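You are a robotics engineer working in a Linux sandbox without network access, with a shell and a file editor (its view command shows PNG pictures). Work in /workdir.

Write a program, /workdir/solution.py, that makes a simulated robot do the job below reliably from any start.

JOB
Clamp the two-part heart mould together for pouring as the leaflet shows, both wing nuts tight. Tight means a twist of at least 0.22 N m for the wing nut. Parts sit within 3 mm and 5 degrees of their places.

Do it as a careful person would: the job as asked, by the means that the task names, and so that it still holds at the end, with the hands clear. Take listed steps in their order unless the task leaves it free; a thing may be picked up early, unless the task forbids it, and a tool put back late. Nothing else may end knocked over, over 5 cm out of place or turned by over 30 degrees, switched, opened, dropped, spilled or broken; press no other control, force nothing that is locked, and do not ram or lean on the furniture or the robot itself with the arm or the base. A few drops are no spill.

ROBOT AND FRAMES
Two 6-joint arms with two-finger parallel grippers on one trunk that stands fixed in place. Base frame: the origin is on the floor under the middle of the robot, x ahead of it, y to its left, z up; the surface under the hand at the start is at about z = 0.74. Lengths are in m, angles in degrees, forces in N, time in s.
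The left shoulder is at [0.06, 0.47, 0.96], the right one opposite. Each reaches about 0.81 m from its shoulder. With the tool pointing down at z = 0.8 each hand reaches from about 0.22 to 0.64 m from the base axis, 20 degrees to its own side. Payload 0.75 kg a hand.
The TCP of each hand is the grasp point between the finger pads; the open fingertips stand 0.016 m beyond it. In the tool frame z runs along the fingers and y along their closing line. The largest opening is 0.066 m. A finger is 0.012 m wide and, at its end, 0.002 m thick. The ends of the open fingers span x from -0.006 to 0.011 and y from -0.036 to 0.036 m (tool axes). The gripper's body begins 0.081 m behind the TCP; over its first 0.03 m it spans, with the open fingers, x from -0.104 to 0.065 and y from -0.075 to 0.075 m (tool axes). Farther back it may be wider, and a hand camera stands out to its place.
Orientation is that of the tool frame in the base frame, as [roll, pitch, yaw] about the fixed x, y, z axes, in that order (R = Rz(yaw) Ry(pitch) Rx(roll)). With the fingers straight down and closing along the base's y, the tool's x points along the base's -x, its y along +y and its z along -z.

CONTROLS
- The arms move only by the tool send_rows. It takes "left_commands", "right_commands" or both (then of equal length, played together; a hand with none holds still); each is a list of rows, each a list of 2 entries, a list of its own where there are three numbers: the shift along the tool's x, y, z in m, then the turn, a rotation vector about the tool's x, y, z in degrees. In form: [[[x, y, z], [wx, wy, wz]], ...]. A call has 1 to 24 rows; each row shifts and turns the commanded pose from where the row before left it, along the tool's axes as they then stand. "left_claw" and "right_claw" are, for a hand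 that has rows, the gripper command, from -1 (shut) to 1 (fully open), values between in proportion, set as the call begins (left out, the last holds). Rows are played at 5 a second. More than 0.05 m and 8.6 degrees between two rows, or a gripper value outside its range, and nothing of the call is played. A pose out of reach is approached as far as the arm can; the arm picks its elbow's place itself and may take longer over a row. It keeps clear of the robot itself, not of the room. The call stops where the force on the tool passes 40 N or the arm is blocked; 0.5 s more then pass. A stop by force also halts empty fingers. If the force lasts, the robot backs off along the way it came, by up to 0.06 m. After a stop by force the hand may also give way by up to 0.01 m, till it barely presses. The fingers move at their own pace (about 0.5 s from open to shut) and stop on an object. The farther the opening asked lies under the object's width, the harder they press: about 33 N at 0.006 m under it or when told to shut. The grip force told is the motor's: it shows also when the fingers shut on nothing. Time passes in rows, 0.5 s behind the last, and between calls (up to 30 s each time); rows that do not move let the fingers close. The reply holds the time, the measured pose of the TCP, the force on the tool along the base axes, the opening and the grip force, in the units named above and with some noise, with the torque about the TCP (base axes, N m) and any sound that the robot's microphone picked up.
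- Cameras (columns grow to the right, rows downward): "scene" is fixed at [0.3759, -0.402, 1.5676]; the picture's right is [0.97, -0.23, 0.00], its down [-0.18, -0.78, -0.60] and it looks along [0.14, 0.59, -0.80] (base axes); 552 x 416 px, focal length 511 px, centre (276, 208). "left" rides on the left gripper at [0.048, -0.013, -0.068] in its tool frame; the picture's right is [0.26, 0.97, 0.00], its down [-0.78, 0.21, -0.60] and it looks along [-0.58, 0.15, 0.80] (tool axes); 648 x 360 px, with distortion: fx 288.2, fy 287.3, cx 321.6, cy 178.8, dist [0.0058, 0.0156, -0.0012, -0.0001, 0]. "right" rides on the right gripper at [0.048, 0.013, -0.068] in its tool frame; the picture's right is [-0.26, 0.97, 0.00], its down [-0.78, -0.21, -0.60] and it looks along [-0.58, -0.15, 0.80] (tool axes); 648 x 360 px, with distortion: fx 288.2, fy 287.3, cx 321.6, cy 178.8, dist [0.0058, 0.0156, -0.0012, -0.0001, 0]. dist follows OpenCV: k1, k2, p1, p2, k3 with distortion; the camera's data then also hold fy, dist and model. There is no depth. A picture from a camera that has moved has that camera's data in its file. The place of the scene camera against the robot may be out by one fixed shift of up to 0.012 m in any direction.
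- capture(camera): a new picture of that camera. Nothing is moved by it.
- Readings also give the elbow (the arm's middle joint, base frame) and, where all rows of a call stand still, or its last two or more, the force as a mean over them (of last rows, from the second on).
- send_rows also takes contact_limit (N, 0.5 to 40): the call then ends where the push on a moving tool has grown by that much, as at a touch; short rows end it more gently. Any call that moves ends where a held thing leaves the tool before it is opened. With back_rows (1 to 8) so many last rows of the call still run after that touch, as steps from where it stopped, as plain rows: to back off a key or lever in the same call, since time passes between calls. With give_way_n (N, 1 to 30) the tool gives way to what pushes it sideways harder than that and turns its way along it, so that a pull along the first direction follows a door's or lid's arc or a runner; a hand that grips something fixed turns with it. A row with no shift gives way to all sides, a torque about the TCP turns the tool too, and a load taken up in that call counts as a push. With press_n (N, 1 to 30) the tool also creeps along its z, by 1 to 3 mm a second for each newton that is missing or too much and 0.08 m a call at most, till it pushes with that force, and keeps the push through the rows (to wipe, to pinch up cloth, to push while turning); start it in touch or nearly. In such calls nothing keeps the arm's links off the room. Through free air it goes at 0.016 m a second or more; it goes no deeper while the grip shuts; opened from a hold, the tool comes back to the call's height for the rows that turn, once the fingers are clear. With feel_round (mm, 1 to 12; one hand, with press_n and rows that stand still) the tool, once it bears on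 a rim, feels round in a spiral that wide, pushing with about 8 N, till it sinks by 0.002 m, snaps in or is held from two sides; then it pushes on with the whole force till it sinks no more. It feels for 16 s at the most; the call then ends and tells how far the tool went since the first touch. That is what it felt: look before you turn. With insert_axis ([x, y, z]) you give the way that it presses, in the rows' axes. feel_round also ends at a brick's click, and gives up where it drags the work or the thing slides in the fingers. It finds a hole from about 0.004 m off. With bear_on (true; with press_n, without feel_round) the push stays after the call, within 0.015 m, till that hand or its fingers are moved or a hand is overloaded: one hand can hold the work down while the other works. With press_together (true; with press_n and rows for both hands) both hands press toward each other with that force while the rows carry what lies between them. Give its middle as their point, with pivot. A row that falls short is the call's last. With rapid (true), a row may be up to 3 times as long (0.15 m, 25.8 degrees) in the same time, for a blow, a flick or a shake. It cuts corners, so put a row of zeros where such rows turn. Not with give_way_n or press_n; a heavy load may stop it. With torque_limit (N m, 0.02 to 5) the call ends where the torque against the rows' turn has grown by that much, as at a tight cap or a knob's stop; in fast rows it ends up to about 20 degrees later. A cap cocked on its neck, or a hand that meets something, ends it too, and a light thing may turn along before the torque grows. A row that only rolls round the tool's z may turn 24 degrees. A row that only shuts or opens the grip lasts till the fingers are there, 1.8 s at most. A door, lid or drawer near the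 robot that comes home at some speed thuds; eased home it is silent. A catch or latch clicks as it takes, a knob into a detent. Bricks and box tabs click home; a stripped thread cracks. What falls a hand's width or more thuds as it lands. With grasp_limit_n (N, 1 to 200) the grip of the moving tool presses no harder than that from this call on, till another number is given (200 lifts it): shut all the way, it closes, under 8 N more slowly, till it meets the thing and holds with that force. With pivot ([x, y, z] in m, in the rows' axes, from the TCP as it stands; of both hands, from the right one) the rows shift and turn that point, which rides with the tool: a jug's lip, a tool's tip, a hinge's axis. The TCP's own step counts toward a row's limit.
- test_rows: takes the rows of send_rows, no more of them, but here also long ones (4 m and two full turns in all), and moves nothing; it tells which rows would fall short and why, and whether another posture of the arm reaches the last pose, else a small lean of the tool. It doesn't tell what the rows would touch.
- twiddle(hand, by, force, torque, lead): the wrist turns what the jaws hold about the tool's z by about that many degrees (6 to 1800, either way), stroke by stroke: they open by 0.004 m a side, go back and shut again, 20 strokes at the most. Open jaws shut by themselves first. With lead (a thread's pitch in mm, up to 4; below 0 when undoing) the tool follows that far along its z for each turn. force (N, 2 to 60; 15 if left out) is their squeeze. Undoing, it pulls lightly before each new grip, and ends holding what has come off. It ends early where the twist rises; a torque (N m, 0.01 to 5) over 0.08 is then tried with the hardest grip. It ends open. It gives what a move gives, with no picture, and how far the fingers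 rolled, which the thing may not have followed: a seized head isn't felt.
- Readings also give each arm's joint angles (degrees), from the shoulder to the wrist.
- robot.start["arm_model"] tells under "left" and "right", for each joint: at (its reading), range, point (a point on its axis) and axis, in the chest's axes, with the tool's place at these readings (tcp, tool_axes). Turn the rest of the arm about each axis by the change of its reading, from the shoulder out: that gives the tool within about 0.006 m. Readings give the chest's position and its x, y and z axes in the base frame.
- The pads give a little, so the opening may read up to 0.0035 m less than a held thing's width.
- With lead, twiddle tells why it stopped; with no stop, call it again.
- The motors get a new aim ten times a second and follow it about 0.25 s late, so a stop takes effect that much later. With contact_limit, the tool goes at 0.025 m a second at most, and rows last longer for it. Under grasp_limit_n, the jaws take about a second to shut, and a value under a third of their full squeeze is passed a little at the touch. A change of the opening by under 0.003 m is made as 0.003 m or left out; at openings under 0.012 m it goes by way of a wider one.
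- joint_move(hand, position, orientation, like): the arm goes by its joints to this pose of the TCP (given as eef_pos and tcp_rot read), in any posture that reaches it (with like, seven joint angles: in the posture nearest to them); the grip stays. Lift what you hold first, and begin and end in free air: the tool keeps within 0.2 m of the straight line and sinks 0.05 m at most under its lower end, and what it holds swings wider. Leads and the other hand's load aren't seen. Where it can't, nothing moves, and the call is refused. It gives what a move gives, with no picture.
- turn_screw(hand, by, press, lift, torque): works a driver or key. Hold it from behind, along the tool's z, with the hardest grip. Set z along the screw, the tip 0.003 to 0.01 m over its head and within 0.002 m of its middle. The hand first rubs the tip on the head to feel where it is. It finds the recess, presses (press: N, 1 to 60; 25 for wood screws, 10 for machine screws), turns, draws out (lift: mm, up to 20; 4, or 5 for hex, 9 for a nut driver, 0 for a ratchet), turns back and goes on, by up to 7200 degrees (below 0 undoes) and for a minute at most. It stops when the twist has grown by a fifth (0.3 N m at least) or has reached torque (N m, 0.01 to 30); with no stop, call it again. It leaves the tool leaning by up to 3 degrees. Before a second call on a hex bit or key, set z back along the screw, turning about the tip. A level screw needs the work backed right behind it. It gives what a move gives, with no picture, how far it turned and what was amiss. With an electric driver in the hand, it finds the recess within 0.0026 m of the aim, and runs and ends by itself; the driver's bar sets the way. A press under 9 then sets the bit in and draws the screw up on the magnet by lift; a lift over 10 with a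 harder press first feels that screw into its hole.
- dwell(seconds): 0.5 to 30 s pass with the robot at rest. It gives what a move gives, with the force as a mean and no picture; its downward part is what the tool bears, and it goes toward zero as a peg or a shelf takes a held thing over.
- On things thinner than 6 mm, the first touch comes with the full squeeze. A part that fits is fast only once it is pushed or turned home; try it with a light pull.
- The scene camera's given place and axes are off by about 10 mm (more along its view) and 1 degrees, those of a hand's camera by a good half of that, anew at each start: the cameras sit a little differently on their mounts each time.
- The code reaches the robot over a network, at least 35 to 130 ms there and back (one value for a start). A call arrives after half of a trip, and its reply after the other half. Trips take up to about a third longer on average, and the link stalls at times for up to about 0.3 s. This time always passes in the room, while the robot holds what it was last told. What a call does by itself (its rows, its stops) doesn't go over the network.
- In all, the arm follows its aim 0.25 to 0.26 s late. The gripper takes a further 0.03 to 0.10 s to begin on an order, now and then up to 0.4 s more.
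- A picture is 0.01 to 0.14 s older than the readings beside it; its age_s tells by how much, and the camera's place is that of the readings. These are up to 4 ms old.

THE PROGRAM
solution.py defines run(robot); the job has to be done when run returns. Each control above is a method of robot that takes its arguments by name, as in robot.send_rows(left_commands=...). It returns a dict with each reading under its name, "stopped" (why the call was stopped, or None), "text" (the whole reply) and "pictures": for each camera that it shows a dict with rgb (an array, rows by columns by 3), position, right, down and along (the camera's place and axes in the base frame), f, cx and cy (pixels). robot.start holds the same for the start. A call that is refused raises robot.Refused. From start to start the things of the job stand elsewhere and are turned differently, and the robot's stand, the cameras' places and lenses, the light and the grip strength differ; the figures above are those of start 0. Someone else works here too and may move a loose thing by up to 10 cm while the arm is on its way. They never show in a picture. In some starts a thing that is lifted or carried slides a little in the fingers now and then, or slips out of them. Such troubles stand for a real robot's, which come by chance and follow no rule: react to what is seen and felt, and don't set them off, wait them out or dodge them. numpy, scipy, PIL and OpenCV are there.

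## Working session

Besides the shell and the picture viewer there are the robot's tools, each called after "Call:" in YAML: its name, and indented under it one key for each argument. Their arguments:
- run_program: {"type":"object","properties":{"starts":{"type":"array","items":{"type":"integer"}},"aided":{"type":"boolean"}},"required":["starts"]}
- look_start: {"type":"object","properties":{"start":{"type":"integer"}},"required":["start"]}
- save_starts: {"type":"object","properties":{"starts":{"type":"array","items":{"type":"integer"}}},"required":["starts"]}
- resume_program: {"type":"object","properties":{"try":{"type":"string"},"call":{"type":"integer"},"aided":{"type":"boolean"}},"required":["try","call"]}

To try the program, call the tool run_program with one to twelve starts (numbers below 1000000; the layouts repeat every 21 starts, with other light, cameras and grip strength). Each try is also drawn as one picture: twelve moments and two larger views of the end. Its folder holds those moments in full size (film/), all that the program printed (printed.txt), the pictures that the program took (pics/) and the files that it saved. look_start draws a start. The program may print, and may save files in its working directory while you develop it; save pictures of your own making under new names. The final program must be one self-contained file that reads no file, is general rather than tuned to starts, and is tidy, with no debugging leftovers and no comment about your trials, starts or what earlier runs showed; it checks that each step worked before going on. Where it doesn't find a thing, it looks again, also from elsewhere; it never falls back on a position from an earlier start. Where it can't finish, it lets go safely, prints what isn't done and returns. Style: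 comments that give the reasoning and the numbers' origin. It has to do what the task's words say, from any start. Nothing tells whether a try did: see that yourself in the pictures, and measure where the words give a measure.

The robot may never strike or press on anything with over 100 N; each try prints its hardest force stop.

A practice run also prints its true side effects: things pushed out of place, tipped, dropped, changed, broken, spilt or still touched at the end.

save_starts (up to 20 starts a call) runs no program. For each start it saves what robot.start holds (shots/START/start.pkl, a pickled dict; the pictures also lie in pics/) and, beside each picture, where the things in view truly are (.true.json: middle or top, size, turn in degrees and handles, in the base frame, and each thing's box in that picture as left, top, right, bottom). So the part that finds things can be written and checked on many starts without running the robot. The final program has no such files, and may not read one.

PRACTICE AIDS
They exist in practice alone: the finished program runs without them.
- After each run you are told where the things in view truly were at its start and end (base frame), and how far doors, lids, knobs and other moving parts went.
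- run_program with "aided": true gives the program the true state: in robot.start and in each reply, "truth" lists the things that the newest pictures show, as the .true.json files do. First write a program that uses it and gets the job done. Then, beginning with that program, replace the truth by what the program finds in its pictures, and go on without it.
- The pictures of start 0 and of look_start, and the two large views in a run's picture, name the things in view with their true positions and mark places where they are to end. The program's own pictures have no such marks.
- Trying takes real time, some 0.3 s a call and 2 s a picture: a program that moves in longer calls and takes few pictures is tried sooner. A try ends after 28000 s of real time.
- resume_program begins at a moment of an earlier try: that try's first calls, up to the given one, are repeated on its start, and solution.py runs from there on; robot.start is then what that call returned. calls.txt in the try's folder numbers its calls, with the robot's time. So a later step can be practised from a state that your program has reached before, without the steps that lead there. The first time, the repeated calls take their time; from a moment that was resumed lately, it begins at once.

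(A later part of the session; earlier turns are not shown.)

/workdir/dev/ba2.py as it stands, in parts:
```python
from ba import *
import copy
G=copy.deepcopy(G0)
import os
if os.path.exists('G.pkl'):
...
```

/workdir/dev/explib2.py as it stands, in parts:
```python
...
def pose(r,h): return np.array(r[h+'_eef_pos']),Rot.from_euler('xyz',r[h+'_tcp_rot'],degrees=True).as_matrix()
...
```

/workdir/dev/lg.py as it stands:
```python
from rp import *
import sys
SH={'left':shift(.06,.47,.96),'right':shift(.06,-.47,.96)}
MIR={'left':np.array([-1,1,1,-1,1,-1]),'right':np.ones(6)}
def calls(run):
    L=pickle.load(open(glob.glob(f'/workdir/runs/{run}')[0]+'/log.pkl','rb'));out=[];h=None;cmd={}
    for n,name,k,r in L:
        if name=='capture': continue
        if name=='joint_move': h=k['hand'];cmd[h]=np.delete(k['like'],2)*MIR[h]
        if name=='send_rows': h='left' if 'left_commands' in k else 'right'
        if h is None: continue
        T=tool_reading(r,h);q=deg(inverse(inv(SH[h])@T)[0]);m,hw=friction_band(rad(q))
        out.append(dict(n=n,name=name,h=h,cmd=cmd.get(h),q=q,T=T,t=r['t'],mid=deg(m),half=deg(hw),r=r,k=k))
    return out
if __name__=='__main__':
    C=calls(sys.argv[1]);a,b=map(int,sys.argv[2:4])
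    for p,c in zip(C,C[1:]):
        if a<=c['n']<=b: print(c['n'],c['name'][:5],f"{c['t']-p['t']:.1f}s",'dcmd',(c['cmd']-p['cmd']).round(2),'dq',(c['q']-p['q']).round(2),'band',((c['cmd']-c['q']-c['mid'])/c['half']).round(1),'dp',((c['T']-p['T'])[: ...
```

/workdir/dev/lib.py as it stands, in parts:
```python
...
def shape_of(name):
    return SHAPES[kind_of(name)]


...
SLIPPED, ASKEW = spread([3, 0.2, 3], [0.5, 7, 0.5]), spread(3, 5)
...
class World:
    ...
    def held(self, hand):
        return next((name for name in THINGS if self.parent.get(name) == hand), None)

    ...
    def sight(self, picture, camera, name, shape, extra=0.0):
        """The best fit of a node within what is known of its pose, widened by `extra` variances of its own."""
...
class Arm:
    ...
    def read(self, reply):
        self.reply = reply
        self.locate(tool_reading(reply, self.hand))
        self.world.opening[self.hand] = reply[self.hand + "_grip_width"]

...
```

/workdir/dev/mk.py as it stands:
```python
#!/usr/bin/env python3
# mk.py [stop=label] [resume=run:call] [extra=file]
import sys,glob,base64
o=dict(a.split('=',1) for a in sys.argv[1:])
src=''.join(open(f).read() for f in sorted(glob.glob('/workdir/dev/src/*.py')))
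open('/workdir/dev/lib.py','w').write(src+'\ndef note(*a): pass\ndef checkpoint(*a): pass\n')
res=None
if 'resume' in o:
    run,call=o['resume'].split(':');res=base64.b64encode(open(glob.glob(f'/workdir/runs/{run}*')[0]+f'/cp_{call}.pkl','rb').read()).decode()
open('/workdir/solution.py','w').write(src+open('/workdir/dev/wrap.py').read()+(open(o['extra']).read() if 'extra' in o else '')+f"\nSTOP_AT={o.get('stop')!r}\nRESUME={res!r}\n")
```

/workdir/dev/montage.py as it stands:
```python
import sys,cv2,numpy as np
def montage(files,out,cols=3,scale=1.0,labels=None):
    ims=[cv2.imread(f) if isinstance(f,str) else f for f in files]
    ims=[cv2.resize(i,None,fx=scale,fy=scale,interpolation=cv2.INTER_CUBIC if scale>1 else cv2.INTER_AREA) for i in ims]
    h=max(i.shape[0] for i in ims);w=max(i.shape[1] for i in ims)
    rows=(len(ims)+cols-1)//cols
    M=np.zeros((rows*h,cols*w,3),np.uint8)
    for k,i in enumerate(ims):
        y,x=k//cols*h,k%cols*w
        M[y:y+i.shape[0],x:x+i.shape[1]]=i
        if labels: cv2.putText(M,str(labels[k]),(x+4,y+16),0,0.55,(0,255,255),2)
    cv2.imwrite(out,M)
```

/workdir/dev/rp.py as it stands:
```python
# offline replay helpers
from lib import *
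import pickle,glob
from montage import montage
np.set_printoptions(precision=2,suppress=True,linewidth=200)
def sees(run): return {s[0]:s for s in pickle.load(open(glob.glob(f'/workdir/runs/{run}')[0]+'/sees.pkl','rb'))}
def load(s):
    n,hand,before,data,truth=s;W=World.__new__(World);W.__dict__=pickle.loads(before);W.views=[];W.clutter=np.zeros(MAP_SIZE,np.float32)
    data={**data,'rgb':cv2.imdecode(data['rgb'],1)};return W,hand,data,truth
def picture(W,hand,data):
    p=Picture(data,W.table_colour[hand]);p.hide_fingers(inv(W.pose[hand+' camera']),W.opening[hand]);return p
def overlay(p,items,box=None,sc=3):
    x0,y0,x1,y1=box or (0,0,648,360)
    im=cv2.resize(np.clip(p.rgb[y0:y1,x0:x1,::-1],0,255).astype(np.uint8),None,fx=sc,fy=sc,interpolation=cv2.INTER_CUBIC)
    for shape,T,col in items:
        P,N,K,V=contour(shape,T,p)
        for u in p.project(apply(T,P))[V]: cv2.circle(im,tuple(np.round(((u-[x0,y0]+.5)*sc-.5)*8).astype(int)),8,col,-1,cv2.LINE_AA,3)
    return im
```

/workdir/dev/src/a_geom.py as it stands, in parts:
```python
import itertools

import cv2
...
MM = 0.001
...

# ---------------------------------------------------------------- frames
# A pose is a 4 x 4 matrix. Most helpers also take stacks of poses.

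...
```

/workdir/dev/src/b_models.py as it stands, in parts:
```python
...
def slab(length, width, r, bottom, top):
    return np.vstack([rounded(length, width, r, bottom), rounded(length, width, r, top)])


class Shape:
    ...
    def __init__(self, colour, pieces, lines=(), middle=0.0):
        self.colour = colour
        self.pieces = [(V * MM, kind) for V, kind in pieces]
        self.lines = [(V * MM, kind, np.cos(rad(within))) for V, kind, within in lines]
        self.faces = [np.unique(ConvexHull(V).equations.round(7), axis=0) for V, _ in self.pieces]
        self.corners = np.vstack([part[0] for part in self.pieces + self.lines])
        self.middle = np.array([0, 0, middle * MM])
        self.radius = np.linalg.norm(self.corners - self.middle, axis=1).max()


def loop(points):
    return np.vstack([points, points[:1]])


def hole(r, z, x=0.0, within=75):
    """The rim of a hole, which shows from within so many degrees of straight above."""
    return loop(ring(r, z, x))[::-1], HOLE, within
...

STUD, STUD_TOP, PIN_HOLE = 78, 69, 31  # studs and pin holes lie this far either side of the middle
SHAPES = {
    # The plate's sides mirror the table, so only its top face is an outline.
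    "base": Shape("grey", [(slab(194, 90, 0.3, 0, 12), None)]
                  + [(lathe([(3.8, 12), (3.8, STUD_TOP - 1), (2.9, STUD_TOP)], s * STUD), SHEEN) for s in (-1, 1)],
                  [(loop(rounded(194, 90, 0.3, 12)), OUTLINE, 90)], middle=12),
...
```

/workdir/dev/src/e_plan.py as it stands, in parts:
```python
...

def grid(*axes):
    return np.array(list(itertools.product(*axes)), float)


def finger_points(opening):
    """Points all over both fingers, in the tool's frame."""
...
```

View /workdir/view/a.png

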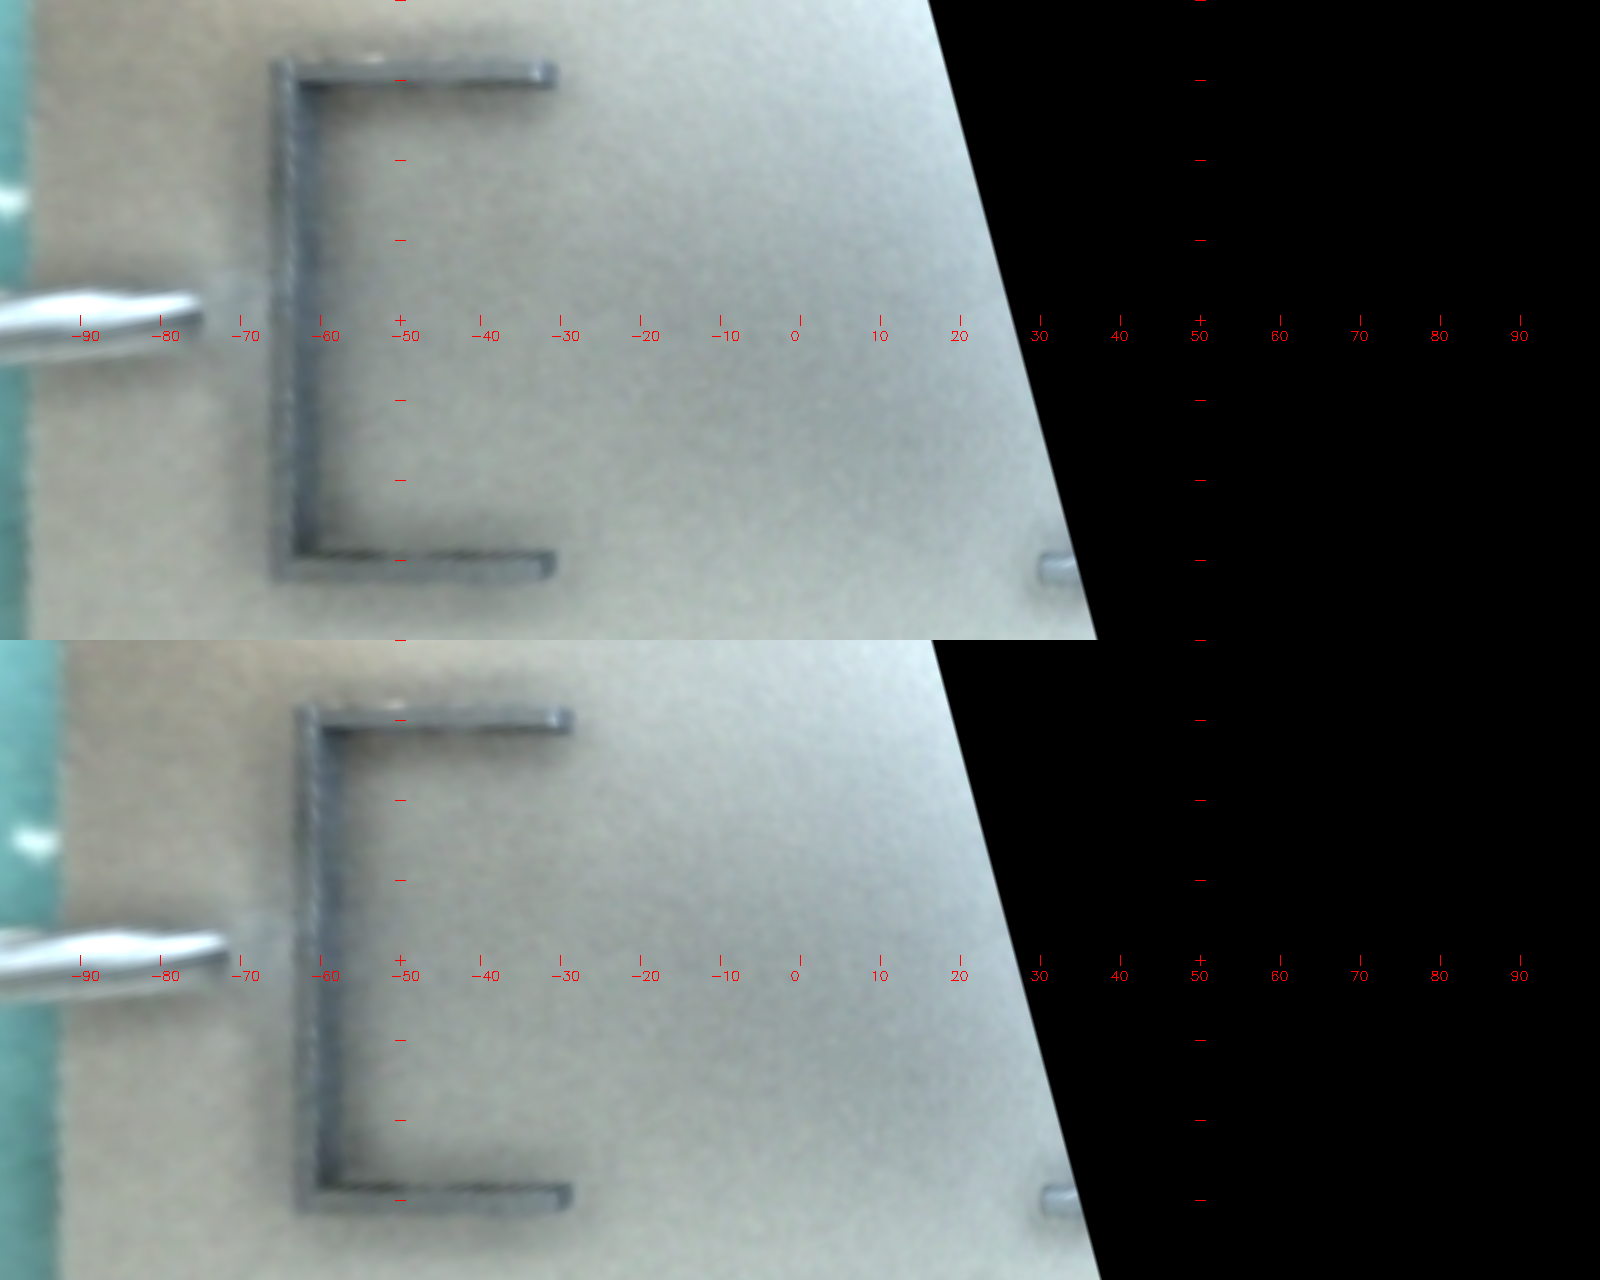

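```bash
cd /workdir/dev; python3 - <<'E'
import re
p='src/b_models.py';s=open(p).read()
s=s.replace('''        self.radius = np.linalg.norm(self.corners - self.middle, axis=1).max()

''','''        self.radius = np.linalg.norm(self.corners - self.middle, axis=1).max()

    def squeezed(self, width):
        """The same shape, pressed together along y."""
        other, scale = copy.copy(self), [1, width / np.ptp(self.corners[:, 1]), 1]
        other.pieces, other.lines = ([(V * scale, *rest) for V, *rest in parts] for parts in (self.pieces, self.lines))
        return other

''',1)
s=s.replace('''STUD, STUD_TOP, PIN_HOLE = 78, 69, 31  # studs and pin holes lie this far either side of the middle
''','''STUD, STUD_TOP, PIN_HOLE = 78, 69, 31  # studs and pin holes lie this far either side of the middle
FENCE = [grid(s * np.array(xs), ys, [12, 17]) for s in (-1, 1)
         for xs, ys in [([60, 63], [-32, 32]), ([30, 60], [29, 32]), ([30, 60], [-29, -32])]]
''')
s=s.replace('''[(slab(194, 90, 0.3, 0, 12), None)]
''','''[(V, None) for V in [slab(194, 90, 0.3, 0, 12)] + FENCE]
''')
open(p,'w').write(s)
p='src/e_plan.py';s=open(p).read()
g='''def grid(*axes):
    return np.array(list(itertools.product(*axes)), float)


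'''
s=s.replace(g,'');open(p,'w').write(s)
p='src/a_geom.py';s=open(p).read()
s=s.replace('import itertools\n','import copy\nimport itertools\n').replace('''# ---------------------------------------------------------------- frames
''',g+'''# ---------------------------------------------------------------- frames
''');open(p,'w').write(s)
E
./mk.py; cat > t1.py <<'E'
from rp import *
out=[]
for run,ns in (('031_start10',[38,49,87,455,460]),):
    S=sees(run);print(sorted(S)[-30:])
    for n in ns:
      if n not in S: continue
      W,h,d,t=load(S[n]);name=W.held(h);p=picture(W,h,d)
      if not name: continue
      for w in (56,55,54.6,54.3,54,53.5):
        s=W.sight(p,h+' camera',name,shape_of(name).squeezed(w*MM),SLIPPED)
        print(n,name,W.opening[h],w,round(s.support,3),(W.pose[h+' camera']@s.pose)[:3,3]*1e3)
E
OMP_NUM_THREADS=1 python3 t1.py; grep -n "\^" ../runs/031_start10/out.txt | grep blue | head
```

```text
[347, 367, 370, 373, 376, 385, 388, 394, 411, 416, 419, 430, 433, 436, 449, 452, 455, 467, 470, 473, 493, 503, 517, 521, 524, 527, 537, 540, 544, 559]
38 pink 0.054 56 0.863 [-0.57  0.11 24.88]
38 pink 0.054 55 0.91 [ 1.34  0.02 23.51]
38 pink 0.054 54.6 0.961 [ 2.09 -0.02 22.88]
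38 pink 0.054 54.3 0.962 [ 2.43 -0.04 22.54]
38 pink 0.054 54 0.938 [ 2.68 -0.06 22.27]
38 pink 0.054 53.5 0.905 [ 3.54 -0.11 21.62]
49 pink 0.054 56 0.846 [-0.67  0.11 25.  ]
49 pink 0.054 55 0.915 [ 1.78  0.01 23.39]
49 pink 0.054 54.6 0.949 [ 2.24 -0.03 22.86]
49 pink 0.054 54.3 0.584 [-0.25 -0.06 22.78]
49 pink 0.054 54 0.934 [ 2.72 -0.07 22.3 ]
49 pink 0.054 53.5 0.592 [ 0.32 -0.13 21.7 ]
87 pink 0.054 56 0.817 [ 1.48 -0.04 24.56]
87 pink 0.054 55 0.876 [ 2.59 -0.06 23.32]
87 pink 0.054 54.6 0.911 [ 2.91 -0.05 22.88]
87 pink 0.054 54.3 0.908 [ 3.13 -0.06 22.6 ]
87 pink 0.054 54 0.919 [ 3.29 -0.06 22.35]
87 pink 0.054 53.5 0.878 [ 4.09 -0.11 21.75]
292: 537   see l blue^:0.72/147[-1.2  1.4 -0.4 -0.6  1.3]
295: 540   see l blue^:0.77/153[-2.6  3.3 -1.3 -0.2  0. ]
297: 544   see l base!:0.21/34 blue^:0.76/151[-3.   3.1 -1.9 -0.2  0.3]
304: 559   see l base!:0.20/33 blue^:0.77/153[-2.3  3.9 -1.9 -0.   0.3]
```

```bash
cd /workdir/dev; cat > t1.py <<'E'
from rp import *
import copy
def scaled(s,sc):
    o=copy.copy(s);o.pieces,o.lines=([(V*sc,*r) for V,*r in parts] for parts in (s.pieces,s.lines));return o
for run in('031_start10','031_start6'):
    S=sees(run);prev=None;cnt=0
    for n in sorted(S):
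      W,h,d,t=load(S[n]);name=W.held(h)
      if name in('pink','blue') and prev is None and cnt<9:
        p=picture(W,h,d);cnt+=1;res=[]
        for w in np.arange(53.4,56.1,.2):
            s=W.sight(p,h+' camera',name,shape_of(name).squeezed(w*MM),SLIPPED/4)
            res.append((s.support,w,(W.pose[h+' camera']@s.pose)[:3,3]*1e3))
        b=max(res,key=lambda r:r[0]);k=np.argmin([abs(r[1]-W.opening[h]*1e3-.4) for r in res])
        print(run[4:],n,name,W.opening[h],'prior',W.pose[name][:3,3]*1e3,'best',round(b[0],2),round(b[1],1),b[2],'| +.4',round(res[k][0],2),res[k][2])
      prev=name
E
OMP_NUM_THREADS=1 python3 t1.py
```

```text
start10 38 pink 0.054 prior [ 2.91  0.   22.62] best 0.97 54.4 [ 2.37 -0.03 22.62] | +.4 0.97 [ 2.37 -0.03 22.62]
start10 87 pink 0.054 prior [ 4.19  0.   22.54] best 0.91 54.2 [ 3.2  -0.06 22.52] | +.4 0.9 [ 3.08 -0.06 22.69]
start10 137 pink 0.054 prior [ 6.32  0.   23.81] best 0.96 54.4 [ 5.22  0.01 23.88] | +.4 0.96 [ 5.22  0.01 23.88]
start10 186 pink 0.054 prior [ 3.49  0.   22.15] best 0.92 54.2 [ 3.57 -0.05 22.27] | +.4 0.91 [ 3.45 -0.05 22.43]
start10 235 pink 0.054 prior [ 4.77  0.   23.38] best 0.95 54.4 [ 3.66 -0.02 23.18] | +.4 0.95 [ 3.66 -0.02 23.18]
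start10 287 pink 0.054 prior [ 2.26  0.   22.7 ] best 0.95 54.4 [ 1.46 -0.15 22.64] | +.4 0.95 [ 1.46 -0.15 22.64]
start10 338 pink 0.054 prior [ 3.6   0.   24.51] best 0.97 54.4 [ 3.6  -0.09 24.4 ] | +.4 0.97 [ 3.6  -0.09 24.4 ]
start10 385 pink 0.054 prior [ 4.28  0.   22.56] best 0.92 54.8 [ 3.  -0.1 23.2] | +.4 0.92 [ 3.33 -0.12 22.81]
start10 537 blue 0.054 prior [ 2.22  0.   21.09] best 0.94 54.6 [ 1.05 -0.   21.15] | +.4 0.94 [ 1.24 -0.02 20.94]
start6 54 pink 0.0534 prior [ 1.22  0.   24.14] best 0.98 54.0 [ 1.41  0.05 24.44] | +.4 0.96 [ 1.56  0.03 24.31]
start6 104 pink 0.0534 prior [ 4.72  0.   24.04] best 0.97 54.0 [ 4.55  0.06 24.64] | +.4 0.96 [ 4.81  0.08 24.42]
start6 149 pink 0.0534 prior [ 4.58  0.   22.59] best 0.97 54.2 [ 4.01  0.07 23.37] | +.4 0.96 [ 4.36  0.12 22.97]
start6 191 pink 0.0534 prior [ 6.67  0.   24.89] best 0.97 54.2 [ 5.28  0.04 25.64] | +.4 0.95 [ 5.58  0.08 25.27]
start6 240 pink 0.0534 prior [ 7.03  0.   23.77] best 0.97 54.2 [ 6.65  0.06 24.58] | +.4 0.95 [ 7.09  0.12 24.14]
start6 282 pink 0.0534 prior [ 3.4   0.   23.12] best 0.96 54.0 [ 3.72  0.07 23.65] | +.4 0.96 [ 4.   0.1 23.4]
start6 331 pink 0.0534 prior [ 6.57  0.   23.97] best 0.97 54.2 [ 5.89  0.08 24.69] | +.4 0.96 [ 6.27  0.14 24.27]
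start6 370 pink 0.0534 prior [ 7.2   0.   23.71] best 0.97 54.2 [ 6.46  0.11 24.58] | +.4 0.96 [ 6.79  0.16 24.21]
start6 411 pink 0.0534 prior [ 5.84  0.   24.56] best 0.97 54.0 [ 5.73  0.11 25.24] | +.4 0.96 [ 5.98  0.14 25.03]
```

```bash
cd /workdir/dev; OMP_NUM_THREADS=1 python3 lg.py 031_start10 50 63;  OMP_NUM_THREADS=1 python3 lg.py 031_start10 148 159; sed -n 225,320p ../runs/031_start10/out.txt | cut -c1-260
```

```text
50 joint 1.0s dcmd [ 0.01  0.55  0.19 -0.38 -0.85  0.36] dq [-0.01  0.64  0.03 -0.1  -0.62  0.04] band [ 0.3  0.8  0.7 -3.1 -0.5  3.9] dp [-0.3 -0.2 -6. ]
51 joint 0.8s dcmd [ 0.    0.    0.    0.16 -0.24  0.  ] dq [0. 0. 0. 0. 0. 0.] band [ 0.3  0.8  0.7 -1.8 -1.4  3.9] dp [0. 0. 0.]
52 joint 0.7s dcmd [ 0.    0.    0.    0.16 -0.24  0.  ] dq [ 0.01  0.02 -0.02 -0.   -0.    0.01] band [ 0.2  0.8  0.7 -0.5 -2.4  3.9] dp [ 0.1  0.  -0.1]
53 joint 0.8s dcmd [ 0.    0.    0.    0.13 -0.22  0.02] dq [-0.04 -0.01  0.07  0.07 -0.56  0.22] band [ 0.5  0.8  0.5  0.  -1.   2.2] dp [ 0.7 -1.4 -0.2]
54 joint 0.8s dcmd [ 0.    0.    0.    0.16  0.23 -0.29] dq [-0.04  0.01  0.02  0.16  0.01 -0.22] band [ 0.9  0.8  0.5 -0.  -0.1  1.6] dp [ 0.   0.2 -0.2]
55 joint 0.7s dcmd [ 0.    0.    0.    0.11  0.18 -0.16] dq [0. 0. 0. 0. 0. 0.] band [0.9 0.8 0.5 0.9 0.6 0.2] dp [0. 0. 0.]
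56 joint 0.9s dcmd [ 0.    0.    0.    0.11  0.18 -0.16] dq [-0.01  0.    0.02  0.   -0.02 -0.01] band [ 0.9  0.8  0.4  1.8  1.4 -1.1] dp [-0.1  0.  -0.1]
57 joint 0.7s dcmd [-0.   -0.   -0.    0.13  0.17 -0.18] dq [ 0.02  0.1  -0.01  0.29  0.58 -0.51] band [ 0.7  0.7  0.5  0.4 -0.2  1.7] dp [-0.2  2.5 -0.9]
58 joint 0.8s dcmd [ 0.    0.   -0.   -0.22 -0.48  0.38] dq [ 0.    0.05  0.14 -0.01 -0.42  0.1 ] band [ 0.7  0.6  0.1 -1.4 -0.5  4. ] dp [ 0.2 -0.4 -1.1]
59 joint 0.8s dcmd [ 0.    0.    0.   -0.22 -0.34  0.28] dq [ 0.04 -0.04  0.07 -0.16 -0.08  0.22] band [ 0.4  0.7 -0.1 -1.9 -1.5  4.6] dp [-0.1  0.   0. ]
60 joint 0.8s dcmd [ 0.    0.61 -0.74 -0.07  0.07 -0.27] dq [ 0.06  0.16 -0.25 -0.21 -0.04  0.26] band [-0.1  1.2 -1.2 -0.6 -1.1  0.2] dp [ 0.5 -1.  -0.3]
61 joint 0.7s dcmd [ 0.    0.1   0.01 -0.16 -0.11  0.04] dq [-0.    0.04 -0.08 -0.    0.04 -0.  ] band [-0.1  1.2 -1.  -2.  -1.7  0.5] dp [ 0.1 -0.2  0. ]
62 joint 0.8s dcmd [0.   0.22 0.12 0.   0.   0.  ] dq [-0.01  0.04 -0.06  0.    0.02 -0.01] band [-0.   1.5 -0.6 -2.  -1.8  0.6] dp [ 0.  -0.2 -0.1]
63 joint 0.7s dcmd [0.   0.22 0.12 0.   0.   0.  ] dq [ 0.03  0.08 -0.15 -0.1   0.12  0.08] band [-0.3  1.6  0.1 -1.2 -2.3 -0.1] dp [ 0.1 -0.2  0. ]
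148 joint 0.8s dcmd [ 0.    0.53 -0.82  0.59  0.5  -0.29] dq [-0.05  0.39 -0.14  0.23  0.32 -0.06] band [ 0.7  0.8 -0.9  0.1  0.1  1.2] dp [-0.6  1.4 -3. ]
149 joint 0.7s dcmd [-0.    0.   -0.    0.04 -0.3  -0.1 ] dq [ 0.02  0.05 -0.13 -0.    0.07  0.02] band [ 0.6  0.7 -0.6  0.4 -1.5  0.2] dp [ 0.3 -0.2  0.1]
150 joint 0.8s dcmd [ 0.    0.    0.   -0.01 -0.22 -0.08] dq [-0.02 -0.06  0.1   0.04 -0.17 -0.04] band [ 0.7  0.8 -0.8  0.  -1.6 -0.1] dp [ 0.1 -0.2  0.1]
151 joint 0.8s dcmd [-0.    0.    0.   -0.01 -0.15 -0.07] dq [ 0.02  0.3  -0.59 -0.01  0.07 -0.08] band [ 0.6  0.4  0.7  0.  -2.5 -0.1] dp [ 1.3 -1.9  0. ]
152 joint 0.7s dcmd [ 0.    0.    0.   -0.05  0.46  0.04] dq [ 0.01  0.02  0.06 -0.01 -0.31  0.02] band [ 0.4  0.4  0.5 -0.3  0.6  0.1] dp [ 0.4 -0.5 -0.5]
153 joint 0.8s dcmd [ 0.    0.    0.   -0.07  0.65  0.05] dq [ 0.01  0.06 -0.02 -0.02  0.54  0.12] band [ 0.4  0.3  0.5 -0.7  1.  -0.4] dp [-1.   1.7 -0.5]
154 joint 0.8s dcmd [ 0.    0.    0.   -0.08  0.08 -0.05] dq [-0.02 -0.02  0.12  0.05 -0.01  0.06] band [ 0.5  0.4  0.3 -1.8  1.4 -1.3] dp [-0.3  0.5 -0.4]
155 joint 0.7s dcmd [ 0.    0.   -0.   -0.09 -0.07 -0.14] dq [ 0.01  0.03 -0.09 -0.14  0.24  0.08] band [ 0.4  0.3  0.5 -1.4  0.1 -3.1] dp [-0.5  0.2  0.1]
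156 joint 0.8s dcmd [ 0.    0.    0.    0.02 -0.2  -0.19] dq [ 0.01 -0.02  0.03 -0.09  0.03 -0.35] band [ 0.3  0.3  0.4 -0.4 -0.8 -1.8] dp [-0.3  0.1  0. ]
157 joint 0.8s dcmd [-0.    0.    0.    0.09 -0.27  0.18] dq [ 0.    0.03 -0.05  0.    0.02 -0.2 ] band [ 0.3  0.3  0.5  0.3 -2.   1.3] dp [ 0.1 -0.1  0. ]
158 joint 0.8s dcmd [ 0.   -0.04  0.91  0.16 -1.1   0.36] dq [-0.07 -0.07  0.47  0.18 -0.94 -0.15] band [ 0.9  0.4  1.6  0.1 -2.6  5.5] dp [ 0.3 -0.7 -1.5]
159 joint 0.7s dcmd [ 0.    0.64  0.01  0.18 -0.06 -0.15] dq [-0.01 -0.01  0.29  0.09 -0.55  0.05] band [ 1.   1.1  0.9  0.9 -0.6  3.9] dp [ 0.3 -0.1 -1.2]
 420   align [0.5]
 423   advance [(-1.5, -1.5, 8.9), (-0.1, -0.8, 3.0), (1.9, 1.7, 1.4)]
 424   align [2.8, 0.6]
 425 width 0.0047
 430   see r bar!:0.35/99 pin 1^:0.97/47[-2.1 -0.4  0.4  0.   0.9]
 430 destination [ 0.34 -0.01  0.76] True
 430 travel 1 0.012
 433   see r base!:0.42/81 pink:0.72/150[-2.7  1.3 -0.4  0.7  0.2] pin 1^:0.51/47[-2.3  1.4  0.6  0.   0.1]
 434   advance [(0.5, 0.8, -0.1)]
 436   see r pink:0.65/132[-2.5  1.3 -0.3  0.7  0.2] pin 1^:0.47/47[-2.4  1.5  0.2  0.   0.5]
 437   advance [(0.5, 0.9, 0.3)]
 438   align [1.0, 0.1]
 442   advance [(0.2, 0.3, 2.4), (0.6, 0.9, 2.3), (1.4, 2.1, 2.4), (-0.6, -0.9, -4.5)]
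 443   advance [(0.1, 0.2, -0.4)]
 443 left -0.4
 449   see r pink:0.74/163[-2.3  1.3 -0.2  0.7  0.1] pin 1:0.45/37[-2.8  1.4 -0.2  0.   0.2]
 449 seated? pin 1 [ 0. -0.  0.] 0.0
 449 ===== pin 2 t=382.9 real=598
 449 route pin 2 right 0.9 False [-0. -0. 40.] 15.0
 449 travel 1 0.012
 452   see r pin 2:0.75/43[-1.2  0.5 -0.2  0.   0.2]
 452 travel 1 0.012
 455   see r pin 2:0.82/53[-1.1  0.5 -0.1  0.   0.2]
 456   advance [(0.1, -0.2, -0.1)]
 456   align [0.2]
 459   advance [(-2.2, -1.2, 9.2), (-0.4, -0.1, 3.4), (1.6, 1.3, 0.9)]
 461   align [2.2, 1.3, 0.5]
 462 width 0.0047
 467   see r pin 2^:0.97/45[-0.6  1.4 -0.2  0.   0.8]
 467 destination [0.33 0.05 0.76] True
 467 travel 1 0.012
 470   see r pink:0.92/106[-2.5  1.4 -0.2  0.6  0.1] pin 2^:0.68/46[-3.3  1.   1.2  0.   0.1]
 471   advance [(0.7, 0.6, 0.1)]
 473   see r pink:0.83/100[-2.6  1.3 -0.1  0.7  0. ] pin 2^:0.63/45[-3.5  1.1  0.8  0.  -0.6]
 474   advance [(0.9, 0.9, 0.7)]
 483   align [1.3, 0.5, 0.4, 1.1, 1.5, 1.9, 1.3, 0.7, 1.8]
 488   advance [(-0.4, 1.4, 4.5), (0.1, 2.0, 3.8), (-0.2, 1.1, 4.0), (-0.1, 1.2, 3.8), (0.1, 1.6, 3.7)]
 488 left 3.7
 491   advance [(0.2, 1.3, 0.4)]
 493   see r pink:0.85/100[-2.6  1.4 -0.1  0.7  0.1] pin 2^:0.56/44[-3.1  1.5  0.2  0.  -0.4]
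 494   advance [(0.0, -0.2, -1.2)]
 494   align [0.2]
 498   advance [(1.4, 1.6, 3.4), (1.8, 2.3, 3.6), (1.8, 2.3, 3.5), (1.7, 2.3, 3.4)]
 498 left 3.4
 501   advance [(1.1, 1.1, 0.5)]
 503   see r pink:0.83/102[-2.7  1.3 -0.   0.7  0.1] pin 2^:0.82/45[-3.2  1.8  0.2  0.  -0.1]
 504   advance [(0.6, 0.3, -0.1)]
 505   align [0.6, 0.1]
 510   advance [(0.5, 1.2, 3.6), (0.4, 0.9, 2.6), (0.7, 1.5, 2.5), (1.3, 2.5, 2.2), (0.5, 0.8, -2.9)]
 511   advance [(0.1, 0.2, -0.4)]
 511 left -0.4
 517   see r pink:0.89/125[-2.7  1.3 -0.   0.7  0.1] pin 2:0.60/37[-3.2  2.1  0.   0.   0.2]
 517 seated? pin 2 [-0. -0. -0.] 0.1
 517 ===== blue t=436.5 real=671
 517 route blue left 0.4 False [ 5.  0. 23.] 5.0
 517 travel 1 0.012
 518 travel 1 0.012
 521   see l pink:0.93/156[-2.7  1.3  0.   0.7  0.1]
 521 travel 1 0.012
 524   see l pink!:0.42/67 blue:0.98/156[-1.2  2.4  0.1 -0.5  0.1]
 524 travel 1 0.012
 527   see l blue:0.97/160[-1.3  2.4  0.1 -0.5  0.1]
 528   advance [(-0.5, -0.7, -0.1)]
 528   align [0.9]
 531   advance [(0.2, -1.0, 9.8), (0.4, -0.3, 3.7), (2.3, -0.4, -0.1)]
 532   align [2.4, 1.3]
 533 width 0.054
 537   see l blue^:0.72/147[-1.2  1.4 -0.4 -0.6  1.3]
 537 destination [0.33 0.02 0.77] True
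 537 travel 1 0.012
 540   see l blue^:0.77/153[-2.6  3.3 -1.3 -0.2  0. ]
 542   advance [(1.0, -0.9, 7.6), (0.1, -0.1, -1.4)]
 544   see l base!:0.21/34 blue^:0.76/151[-3.   3.1 -1.9 -0.2  0.3]
 546   advance [(0.1, -0.6, 1.9), (0.4, 0.5, -1.3)]
 549   align [0.6, 0.7, 0.4, 0.2]
 550   advance [(-0.1, 0.4, -1.6)]
 554   advance [(0.9, -0.9, 9.3), (1.0, -1.6, 8.9), (1.8, -3.1, 8.8), (0.6, -3.1, 8.8)]
 554 left 8.8
 557   advance [(0.3, 0.4, -1.4)]
 559   see l base!:0.20/33 blue^:0.77/153[-2.3  3.9 -1.9 -0.   0.3]
 559 TROUBLE pink is not where it was
 559 Traceback (most recent call last):
  File "solution.py", line 1517, in run
    MAIN(job)
    ~~~~^^^^^
  File "solution.py", line 1522, in MAIN
    def MAIN(job): job.run()
                   ~~~~~~~^^
  File "solution.py", line 1452, in run
    step()
    ~~~~^^
  File "solution.py", line 1448, in <lambda>
    steps = [("survey", lambda: self.survey(whole=True))] + [(name, lambda name=name: self.fit(name)) for name in SEATS]
                                                                                      ~~~~~~~~^^^^^^
  File "solution.py", line 1442, in fit
    self.bring(name)
```

```bash
cd /workdir/dev; cat > t1.py <<'E'
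from lg import *
rows=[]
for run in('031_start10','031_start6'):
    C=calls(run)
    for p,c in zip(C,C[1:]):
        if c['name']!='joint_move' or p['h']!=c['h']: continue
        w=c['r'][c['h']+'_grip_width'];load=.052<w<.056
        dq=c['q']-p['q'];dc=c['cmd']-p['cmd'];e=c['cmd']-c['q']-c['mid']
        for j in range(6):
            if abs(dq[j])>.25 and dq[j]*dc[j]>0 and np.abs(e).max()<2: rows.append((j,load,np.sign(dq[j]),0 if abs(dq[j])<1 else 1 if abs(dq[j])<4 else 2,e[j]-np.sign(dq[j])*c['half'][j],c['half'][j]))
R=np.array(rows,float)
for j in range(6):
    for load in(0,1):
        t=f'J{j+1} load{load} '
        for s in(1,-1):
            for k in range(3):
                m=(R[:,0]==j)&(R[:,1]==load)&(R[:,2]==s)&(R[:,3]==k)
                t+=f"| {'+-'[s<0]}{k} n={m.sum():3d} {np.median(R[m,4]):5.2f}±{R[m,4].std():.2f} " if m.sum()>3 else '|'+' '*22
        print(t)
E
OMP_NUM_THREADS=1 python3 t1.py
```

```text
J1 load0 | +0 n= 27 -0.06±0.06 |                      | +2 n= 16 -0.06±0.16 | -0 n= 10  0.01±0.05 |                      | -2 n= 13  0.06±0.23 
J1 load1 | +0 n=  8  0.07±0.14 |                      |                      | -0 n= 17 -0.01±0.05 |                      |                      
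J2 load0 | +0 n=158 -0.02±0.13 | +1 n= 93 -0.03±0.13 | +2 n= 47 -0.00±0.13 | -0 n= 19 -0.25±0.10 | -1 n= 76 -0.16±0.10 | -2 n= 45 -0.16±0.09 
J2 load1 | +0 n= 97 -0.14±0.12 | +1 n=122 -0.10±0.20 |                      |                      | -1 n= 44 -0.40±0.11 | -2 n= 39 -0.44±0.18 
J3 load0 | +0 n= 81  0.00±0.25 | +1 n= 65  0.03±0.19 | +2 n= 22  0.14±0.12 | -0 n=108  0.22±0.16 | -1 n= 23  0.18±0.27 | -2 n= 44 -0.18±0.28 
J3 load1 | +0 n=107 -0.04±0.20 | +1 n= 91 -0.06±0.27 | +2 n=  6 -0.10±0.15 | -0 n= 67  0.19±0.22 | -1 n= 28  0.25±0.28 | -2 n=  4  0.14±0.24 
J4 load0 | +0 n= 23 -0.11±0.16 | +1 n=  7  0.03±0.16 | +2 n= 12 -0.13±0.16 | -0 n= 69  0.03±0.15 | -1 n= 10  0.02±0.19 | -2 n=  8  0.12±0.18 
J4 load1 | +0 n= 88  0.08±0.16 |                      |                      | -0 n= 24 -0.05±0.22 | -1 n=  7 -0.11±0.21 |                      
J5 load0 | +0 n= 64 -0.14±0.19 | +1 n=122  0.08±0.22 | +2 n= 56  0.13±0.26 | -0 n=100  0.11±0.22 | -1 n= 69  0.15±0.29 | -2 n= 59  0.04±0.17 
J5 load1 | +0 n= 71 -0.13±0.19 | +1 n= 42  0.00±0.26 | +2 n= 16 -0.18±0.34 | -0 n=139  0.13±0.21 | -1 n=119  0.15±0.25 | -2 n= 13  0.24±0.27 
J6 load0 | +0 n= 73 -0.06±0.17 | +1 n=  6 -0.13±0.19 | +2 n= 18  0.08±0.23 | -0 n= 29  0.05±0.18 |                      | -2 n= 14 -0.01±0.17 
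J6 load1 | +0 n= 43 -0.02±0.27 | +1 n=  7 -0.23±0.22 |                      | -0 n= 84 -0.00±0.23 | -1 n=  6  0.33±0.22 | -2 n=  5 -0.04±0.13 
```

```bash
cd /workdir/dev; cat e_a8.py; echo ------; cat e_a9.py; echo -----; cat e_a6.py; ls -t e_a*.py
```

```text
def jm(a,c):
    a.cmd=c.copy();F=frame(SH[a.h])@fk(c);d=deg(c)
    return a.call('joint_move',hand=a.h,position=F[:3,3].tolist(),orientation=Rot.from_matrix(F[:3,:3]).as_euler('xyz',degrees=True).tolist(),like=[d[0],d[1],0.,d[2],d[3],d[4],d[5]])
def run(robot):
    try:
        s,A,O=setup(robot);a=A['right'];B=O['base'];a.cmd=a.q.copy();a.jump(a.q+[0,-.03,0,0,0,0])
        T=station(a,apply(B,np.array([-.078,0,.076])),17,-28);travel(a,up(T,.04),claw=.052/.033-1)
        for dz in (.03,.02,.015,.012,.009,.006,.003,0):
            q=a.joints(up(T,dz));e=a.edges(q);jm(a,q+np.where(q>a.q,e[1],e[0]));say(dz,a.rep['t'],a.miss(up(T,dz))[:3],deg(a.cmd-a.q))
        q=a.joints(T);c=q+a.edges(q).mean(0)+rad([0,.12,.1,0,0,0]);jm(a,c)
        for i in range(9):
            a.claw(.024,hold=1);say(i,'shut',a.rep['t'],a.miss(T)[:3],deg(a.cmd-a.q));r=jm(a,c+rad([0,0,0,0,0,223]));say(i,'fwd',a.rep['t'],a.miss(T)[:3],deg(a.cmd-a.q),r['stopped'])
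            a.claw(.052,hold=1);jm(a,c);say(i,'back',a.rep['t'],a.miss(T)[:3],deg(a.cmd-a.q))
            if i%3==2: shot(a,'t')
    finally: save()
------
def turn(a,S,wing,n,step):
    T=station(a,S,0,wing);travel(a,up(T,.04),claw=.052/.033-1);lower(a,T,step=.005)
    q=a.joints(T);c=q+a.edges(q).mean(0)+rad([0,.12,.1,0,0,0]);jm(a,c);say(deg(q),reach(a.h,T))
    for i in range(n):
        a.claw(.022,hold=1);jm(a,c+rad([0,0,0,0,0,25]));tr=[];big=0
        for k in np.arange(25+step,min(224,170-deg(c[5])),step):
            r=jm(a,c+rad([0,0,0,0,0,k]));M=a.tool()[:3,2]@r[a.h+'_ft_torque'];tr.append((k,round(M,2),round(deg(a.cmd-a.q)[5],1),round(a.width*1000,1)))
            ex=[l for l in r['text'].split('\n') if not l.startswith(('t:','left_','right_','chest','left j','right j'))]
            if ex: say(ex)
            if abs(M)>.18: say('   ',k,a.miss(T)[:3]);shot(a,'hard')
            if abs(M)>.5 or np.hypot(*a.miss(T)[:2])>8: big=1;break
        say(i,a.miss(T)[:3],[tuple(map(float,t)) for t in tr]);shot(a,'t')
        c[5]+=rad(k-223)
        if big: jm(a,a.cmd-rad([0,0,0,0,0,12]))
        a.claw(.052,hold=1)
        if big: break
        jm(a,c)
    jm(a,a.joints(up(a.tool(),.05)));shot(a,'off');home(a)
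def run(robot):
    try:
        s,A,O=setup(robot);a=A['right'];home(a);home(A['left'])
        turn(A['left'],np.array([.384,.090,.811]),97,4,11)
        t=[t for t in a.cap('scene')['truth'] if t['name']=='wing nut' and t['centre'][1]<0][0]
        turn(a,np.array([*t['centre'][:2],.811]),t['yaw'],1,4)
        F=flat(.651,-.238,0);F[:3,:3]=Rz(np.arctan2(*(F[:3,3]-SH['right'])[1::-1]));WATCH[:]=['funnel']
        Q=flat(.376,.013,0,.779);Q[:3,:3]=Rz(np.arctan2(*(Q[:3,3]-SH['right'])[1::-1]))
        move(a,F,Q,[boxg(-th,.036,1) for th in (0,5,10,15,20,25,30)],.066,.019,'funnel',.066);home(a);shot(a,'end','scene')
    finally: save()
-----
WATCH=['nut','base'];START=6
def lying(t): return flat(*t['centre'][:2],rad(t['yaw']),.7485)@frame((0,.0105,0),Rx(np.pi/2))
def nutg(th,flip):
    th=rad(th);b=np.array([0,np.cos(th),np.sin(th)]);x=np.array([0,np.sin(th),-np.cos(th)])*(1-2*flip);R=np.c_[x,np.cross(-b,x),-b]
    return frame(np.array([0,0,.015])+b*.011-x*.003,R)
def low(tr): return [t for t in tr if t['name']=='wing nut' and t['centre'][2]<.76][0]
def run(robot):
    try:
        s,A,O=setup(robot);a=A['right'];B=O['base'];a.cmd=a.q.copy();a.claw(.056);a.jump(a.q+[0,-.1,-.05,0,0,0])
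        N=lying(dict(centre=(.466,-.212),yaw=143));M=lying(dict(centre=(.44,-.26),yaw=30))
        G=min((nutg(30,f) for f in (0,1)),key=lambda G:abs(a.joints(N@G)[5]));say(deg(a.joints(N@G)),reach('right',N@G));grasp(a,N@G,.054,'nut2')
        U=min((flat(.42,-.24,rad(y),.7425)@frame(R=Rx(rad(18))) for y in range(0,360,10)),key=lambda U:abs(a.joints(U@G)[4]-1)+abs(a.joints(U@G)[5])*.3+10*(not ok(a,U@G)))
        say(deg(a.joints(U@G)));travel(a,up(U@G,.012));lower(a,U@G,step=.005);t=low(release(a,.056,'nut'));N=flat(*t['centre'][:2],rad(t['yaw']))
        N,G=min(((N@f,nutg(68,fl)) for f in (np.eye(4),FLIP) for fl in (0,1)),key=lambda c:10*(not ok(a,c[0]@c[1]))+10*(c[1][2,0]<0)+abs(a.joints(c[0]@c[1])[5]))
        Tg=grasp(a,N@G,.054,'nut3');H=inv(Tg)@N;H[1,3]=0;say(H[:3,3]*1000,inv(G)[:3,3]*1000)
        S=B@frame((-.078,0,.069-.004));S=min((S@frame(R=Rz(rad(y))) for y in range(0,360,5)),key=lambda S:reach('right',S@inv(H))+(abs(a.joints(S@inv(H))[5])>2.95))
        say(deg(a.joints(S@inv(H))),reach('right',S@inv(H)));insert(a,S@inv(H),H[:3,3],.004,'stud');shot(a,'on stud')
        release(a,.056,'nut2')
    finally: save()
e_a9.py
e_a8.py
e_a7.py
e_a6.py
e_a.py
e_a5.py
e_a4.py
e_a3.py
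e_a2.py
e_a1.py
```

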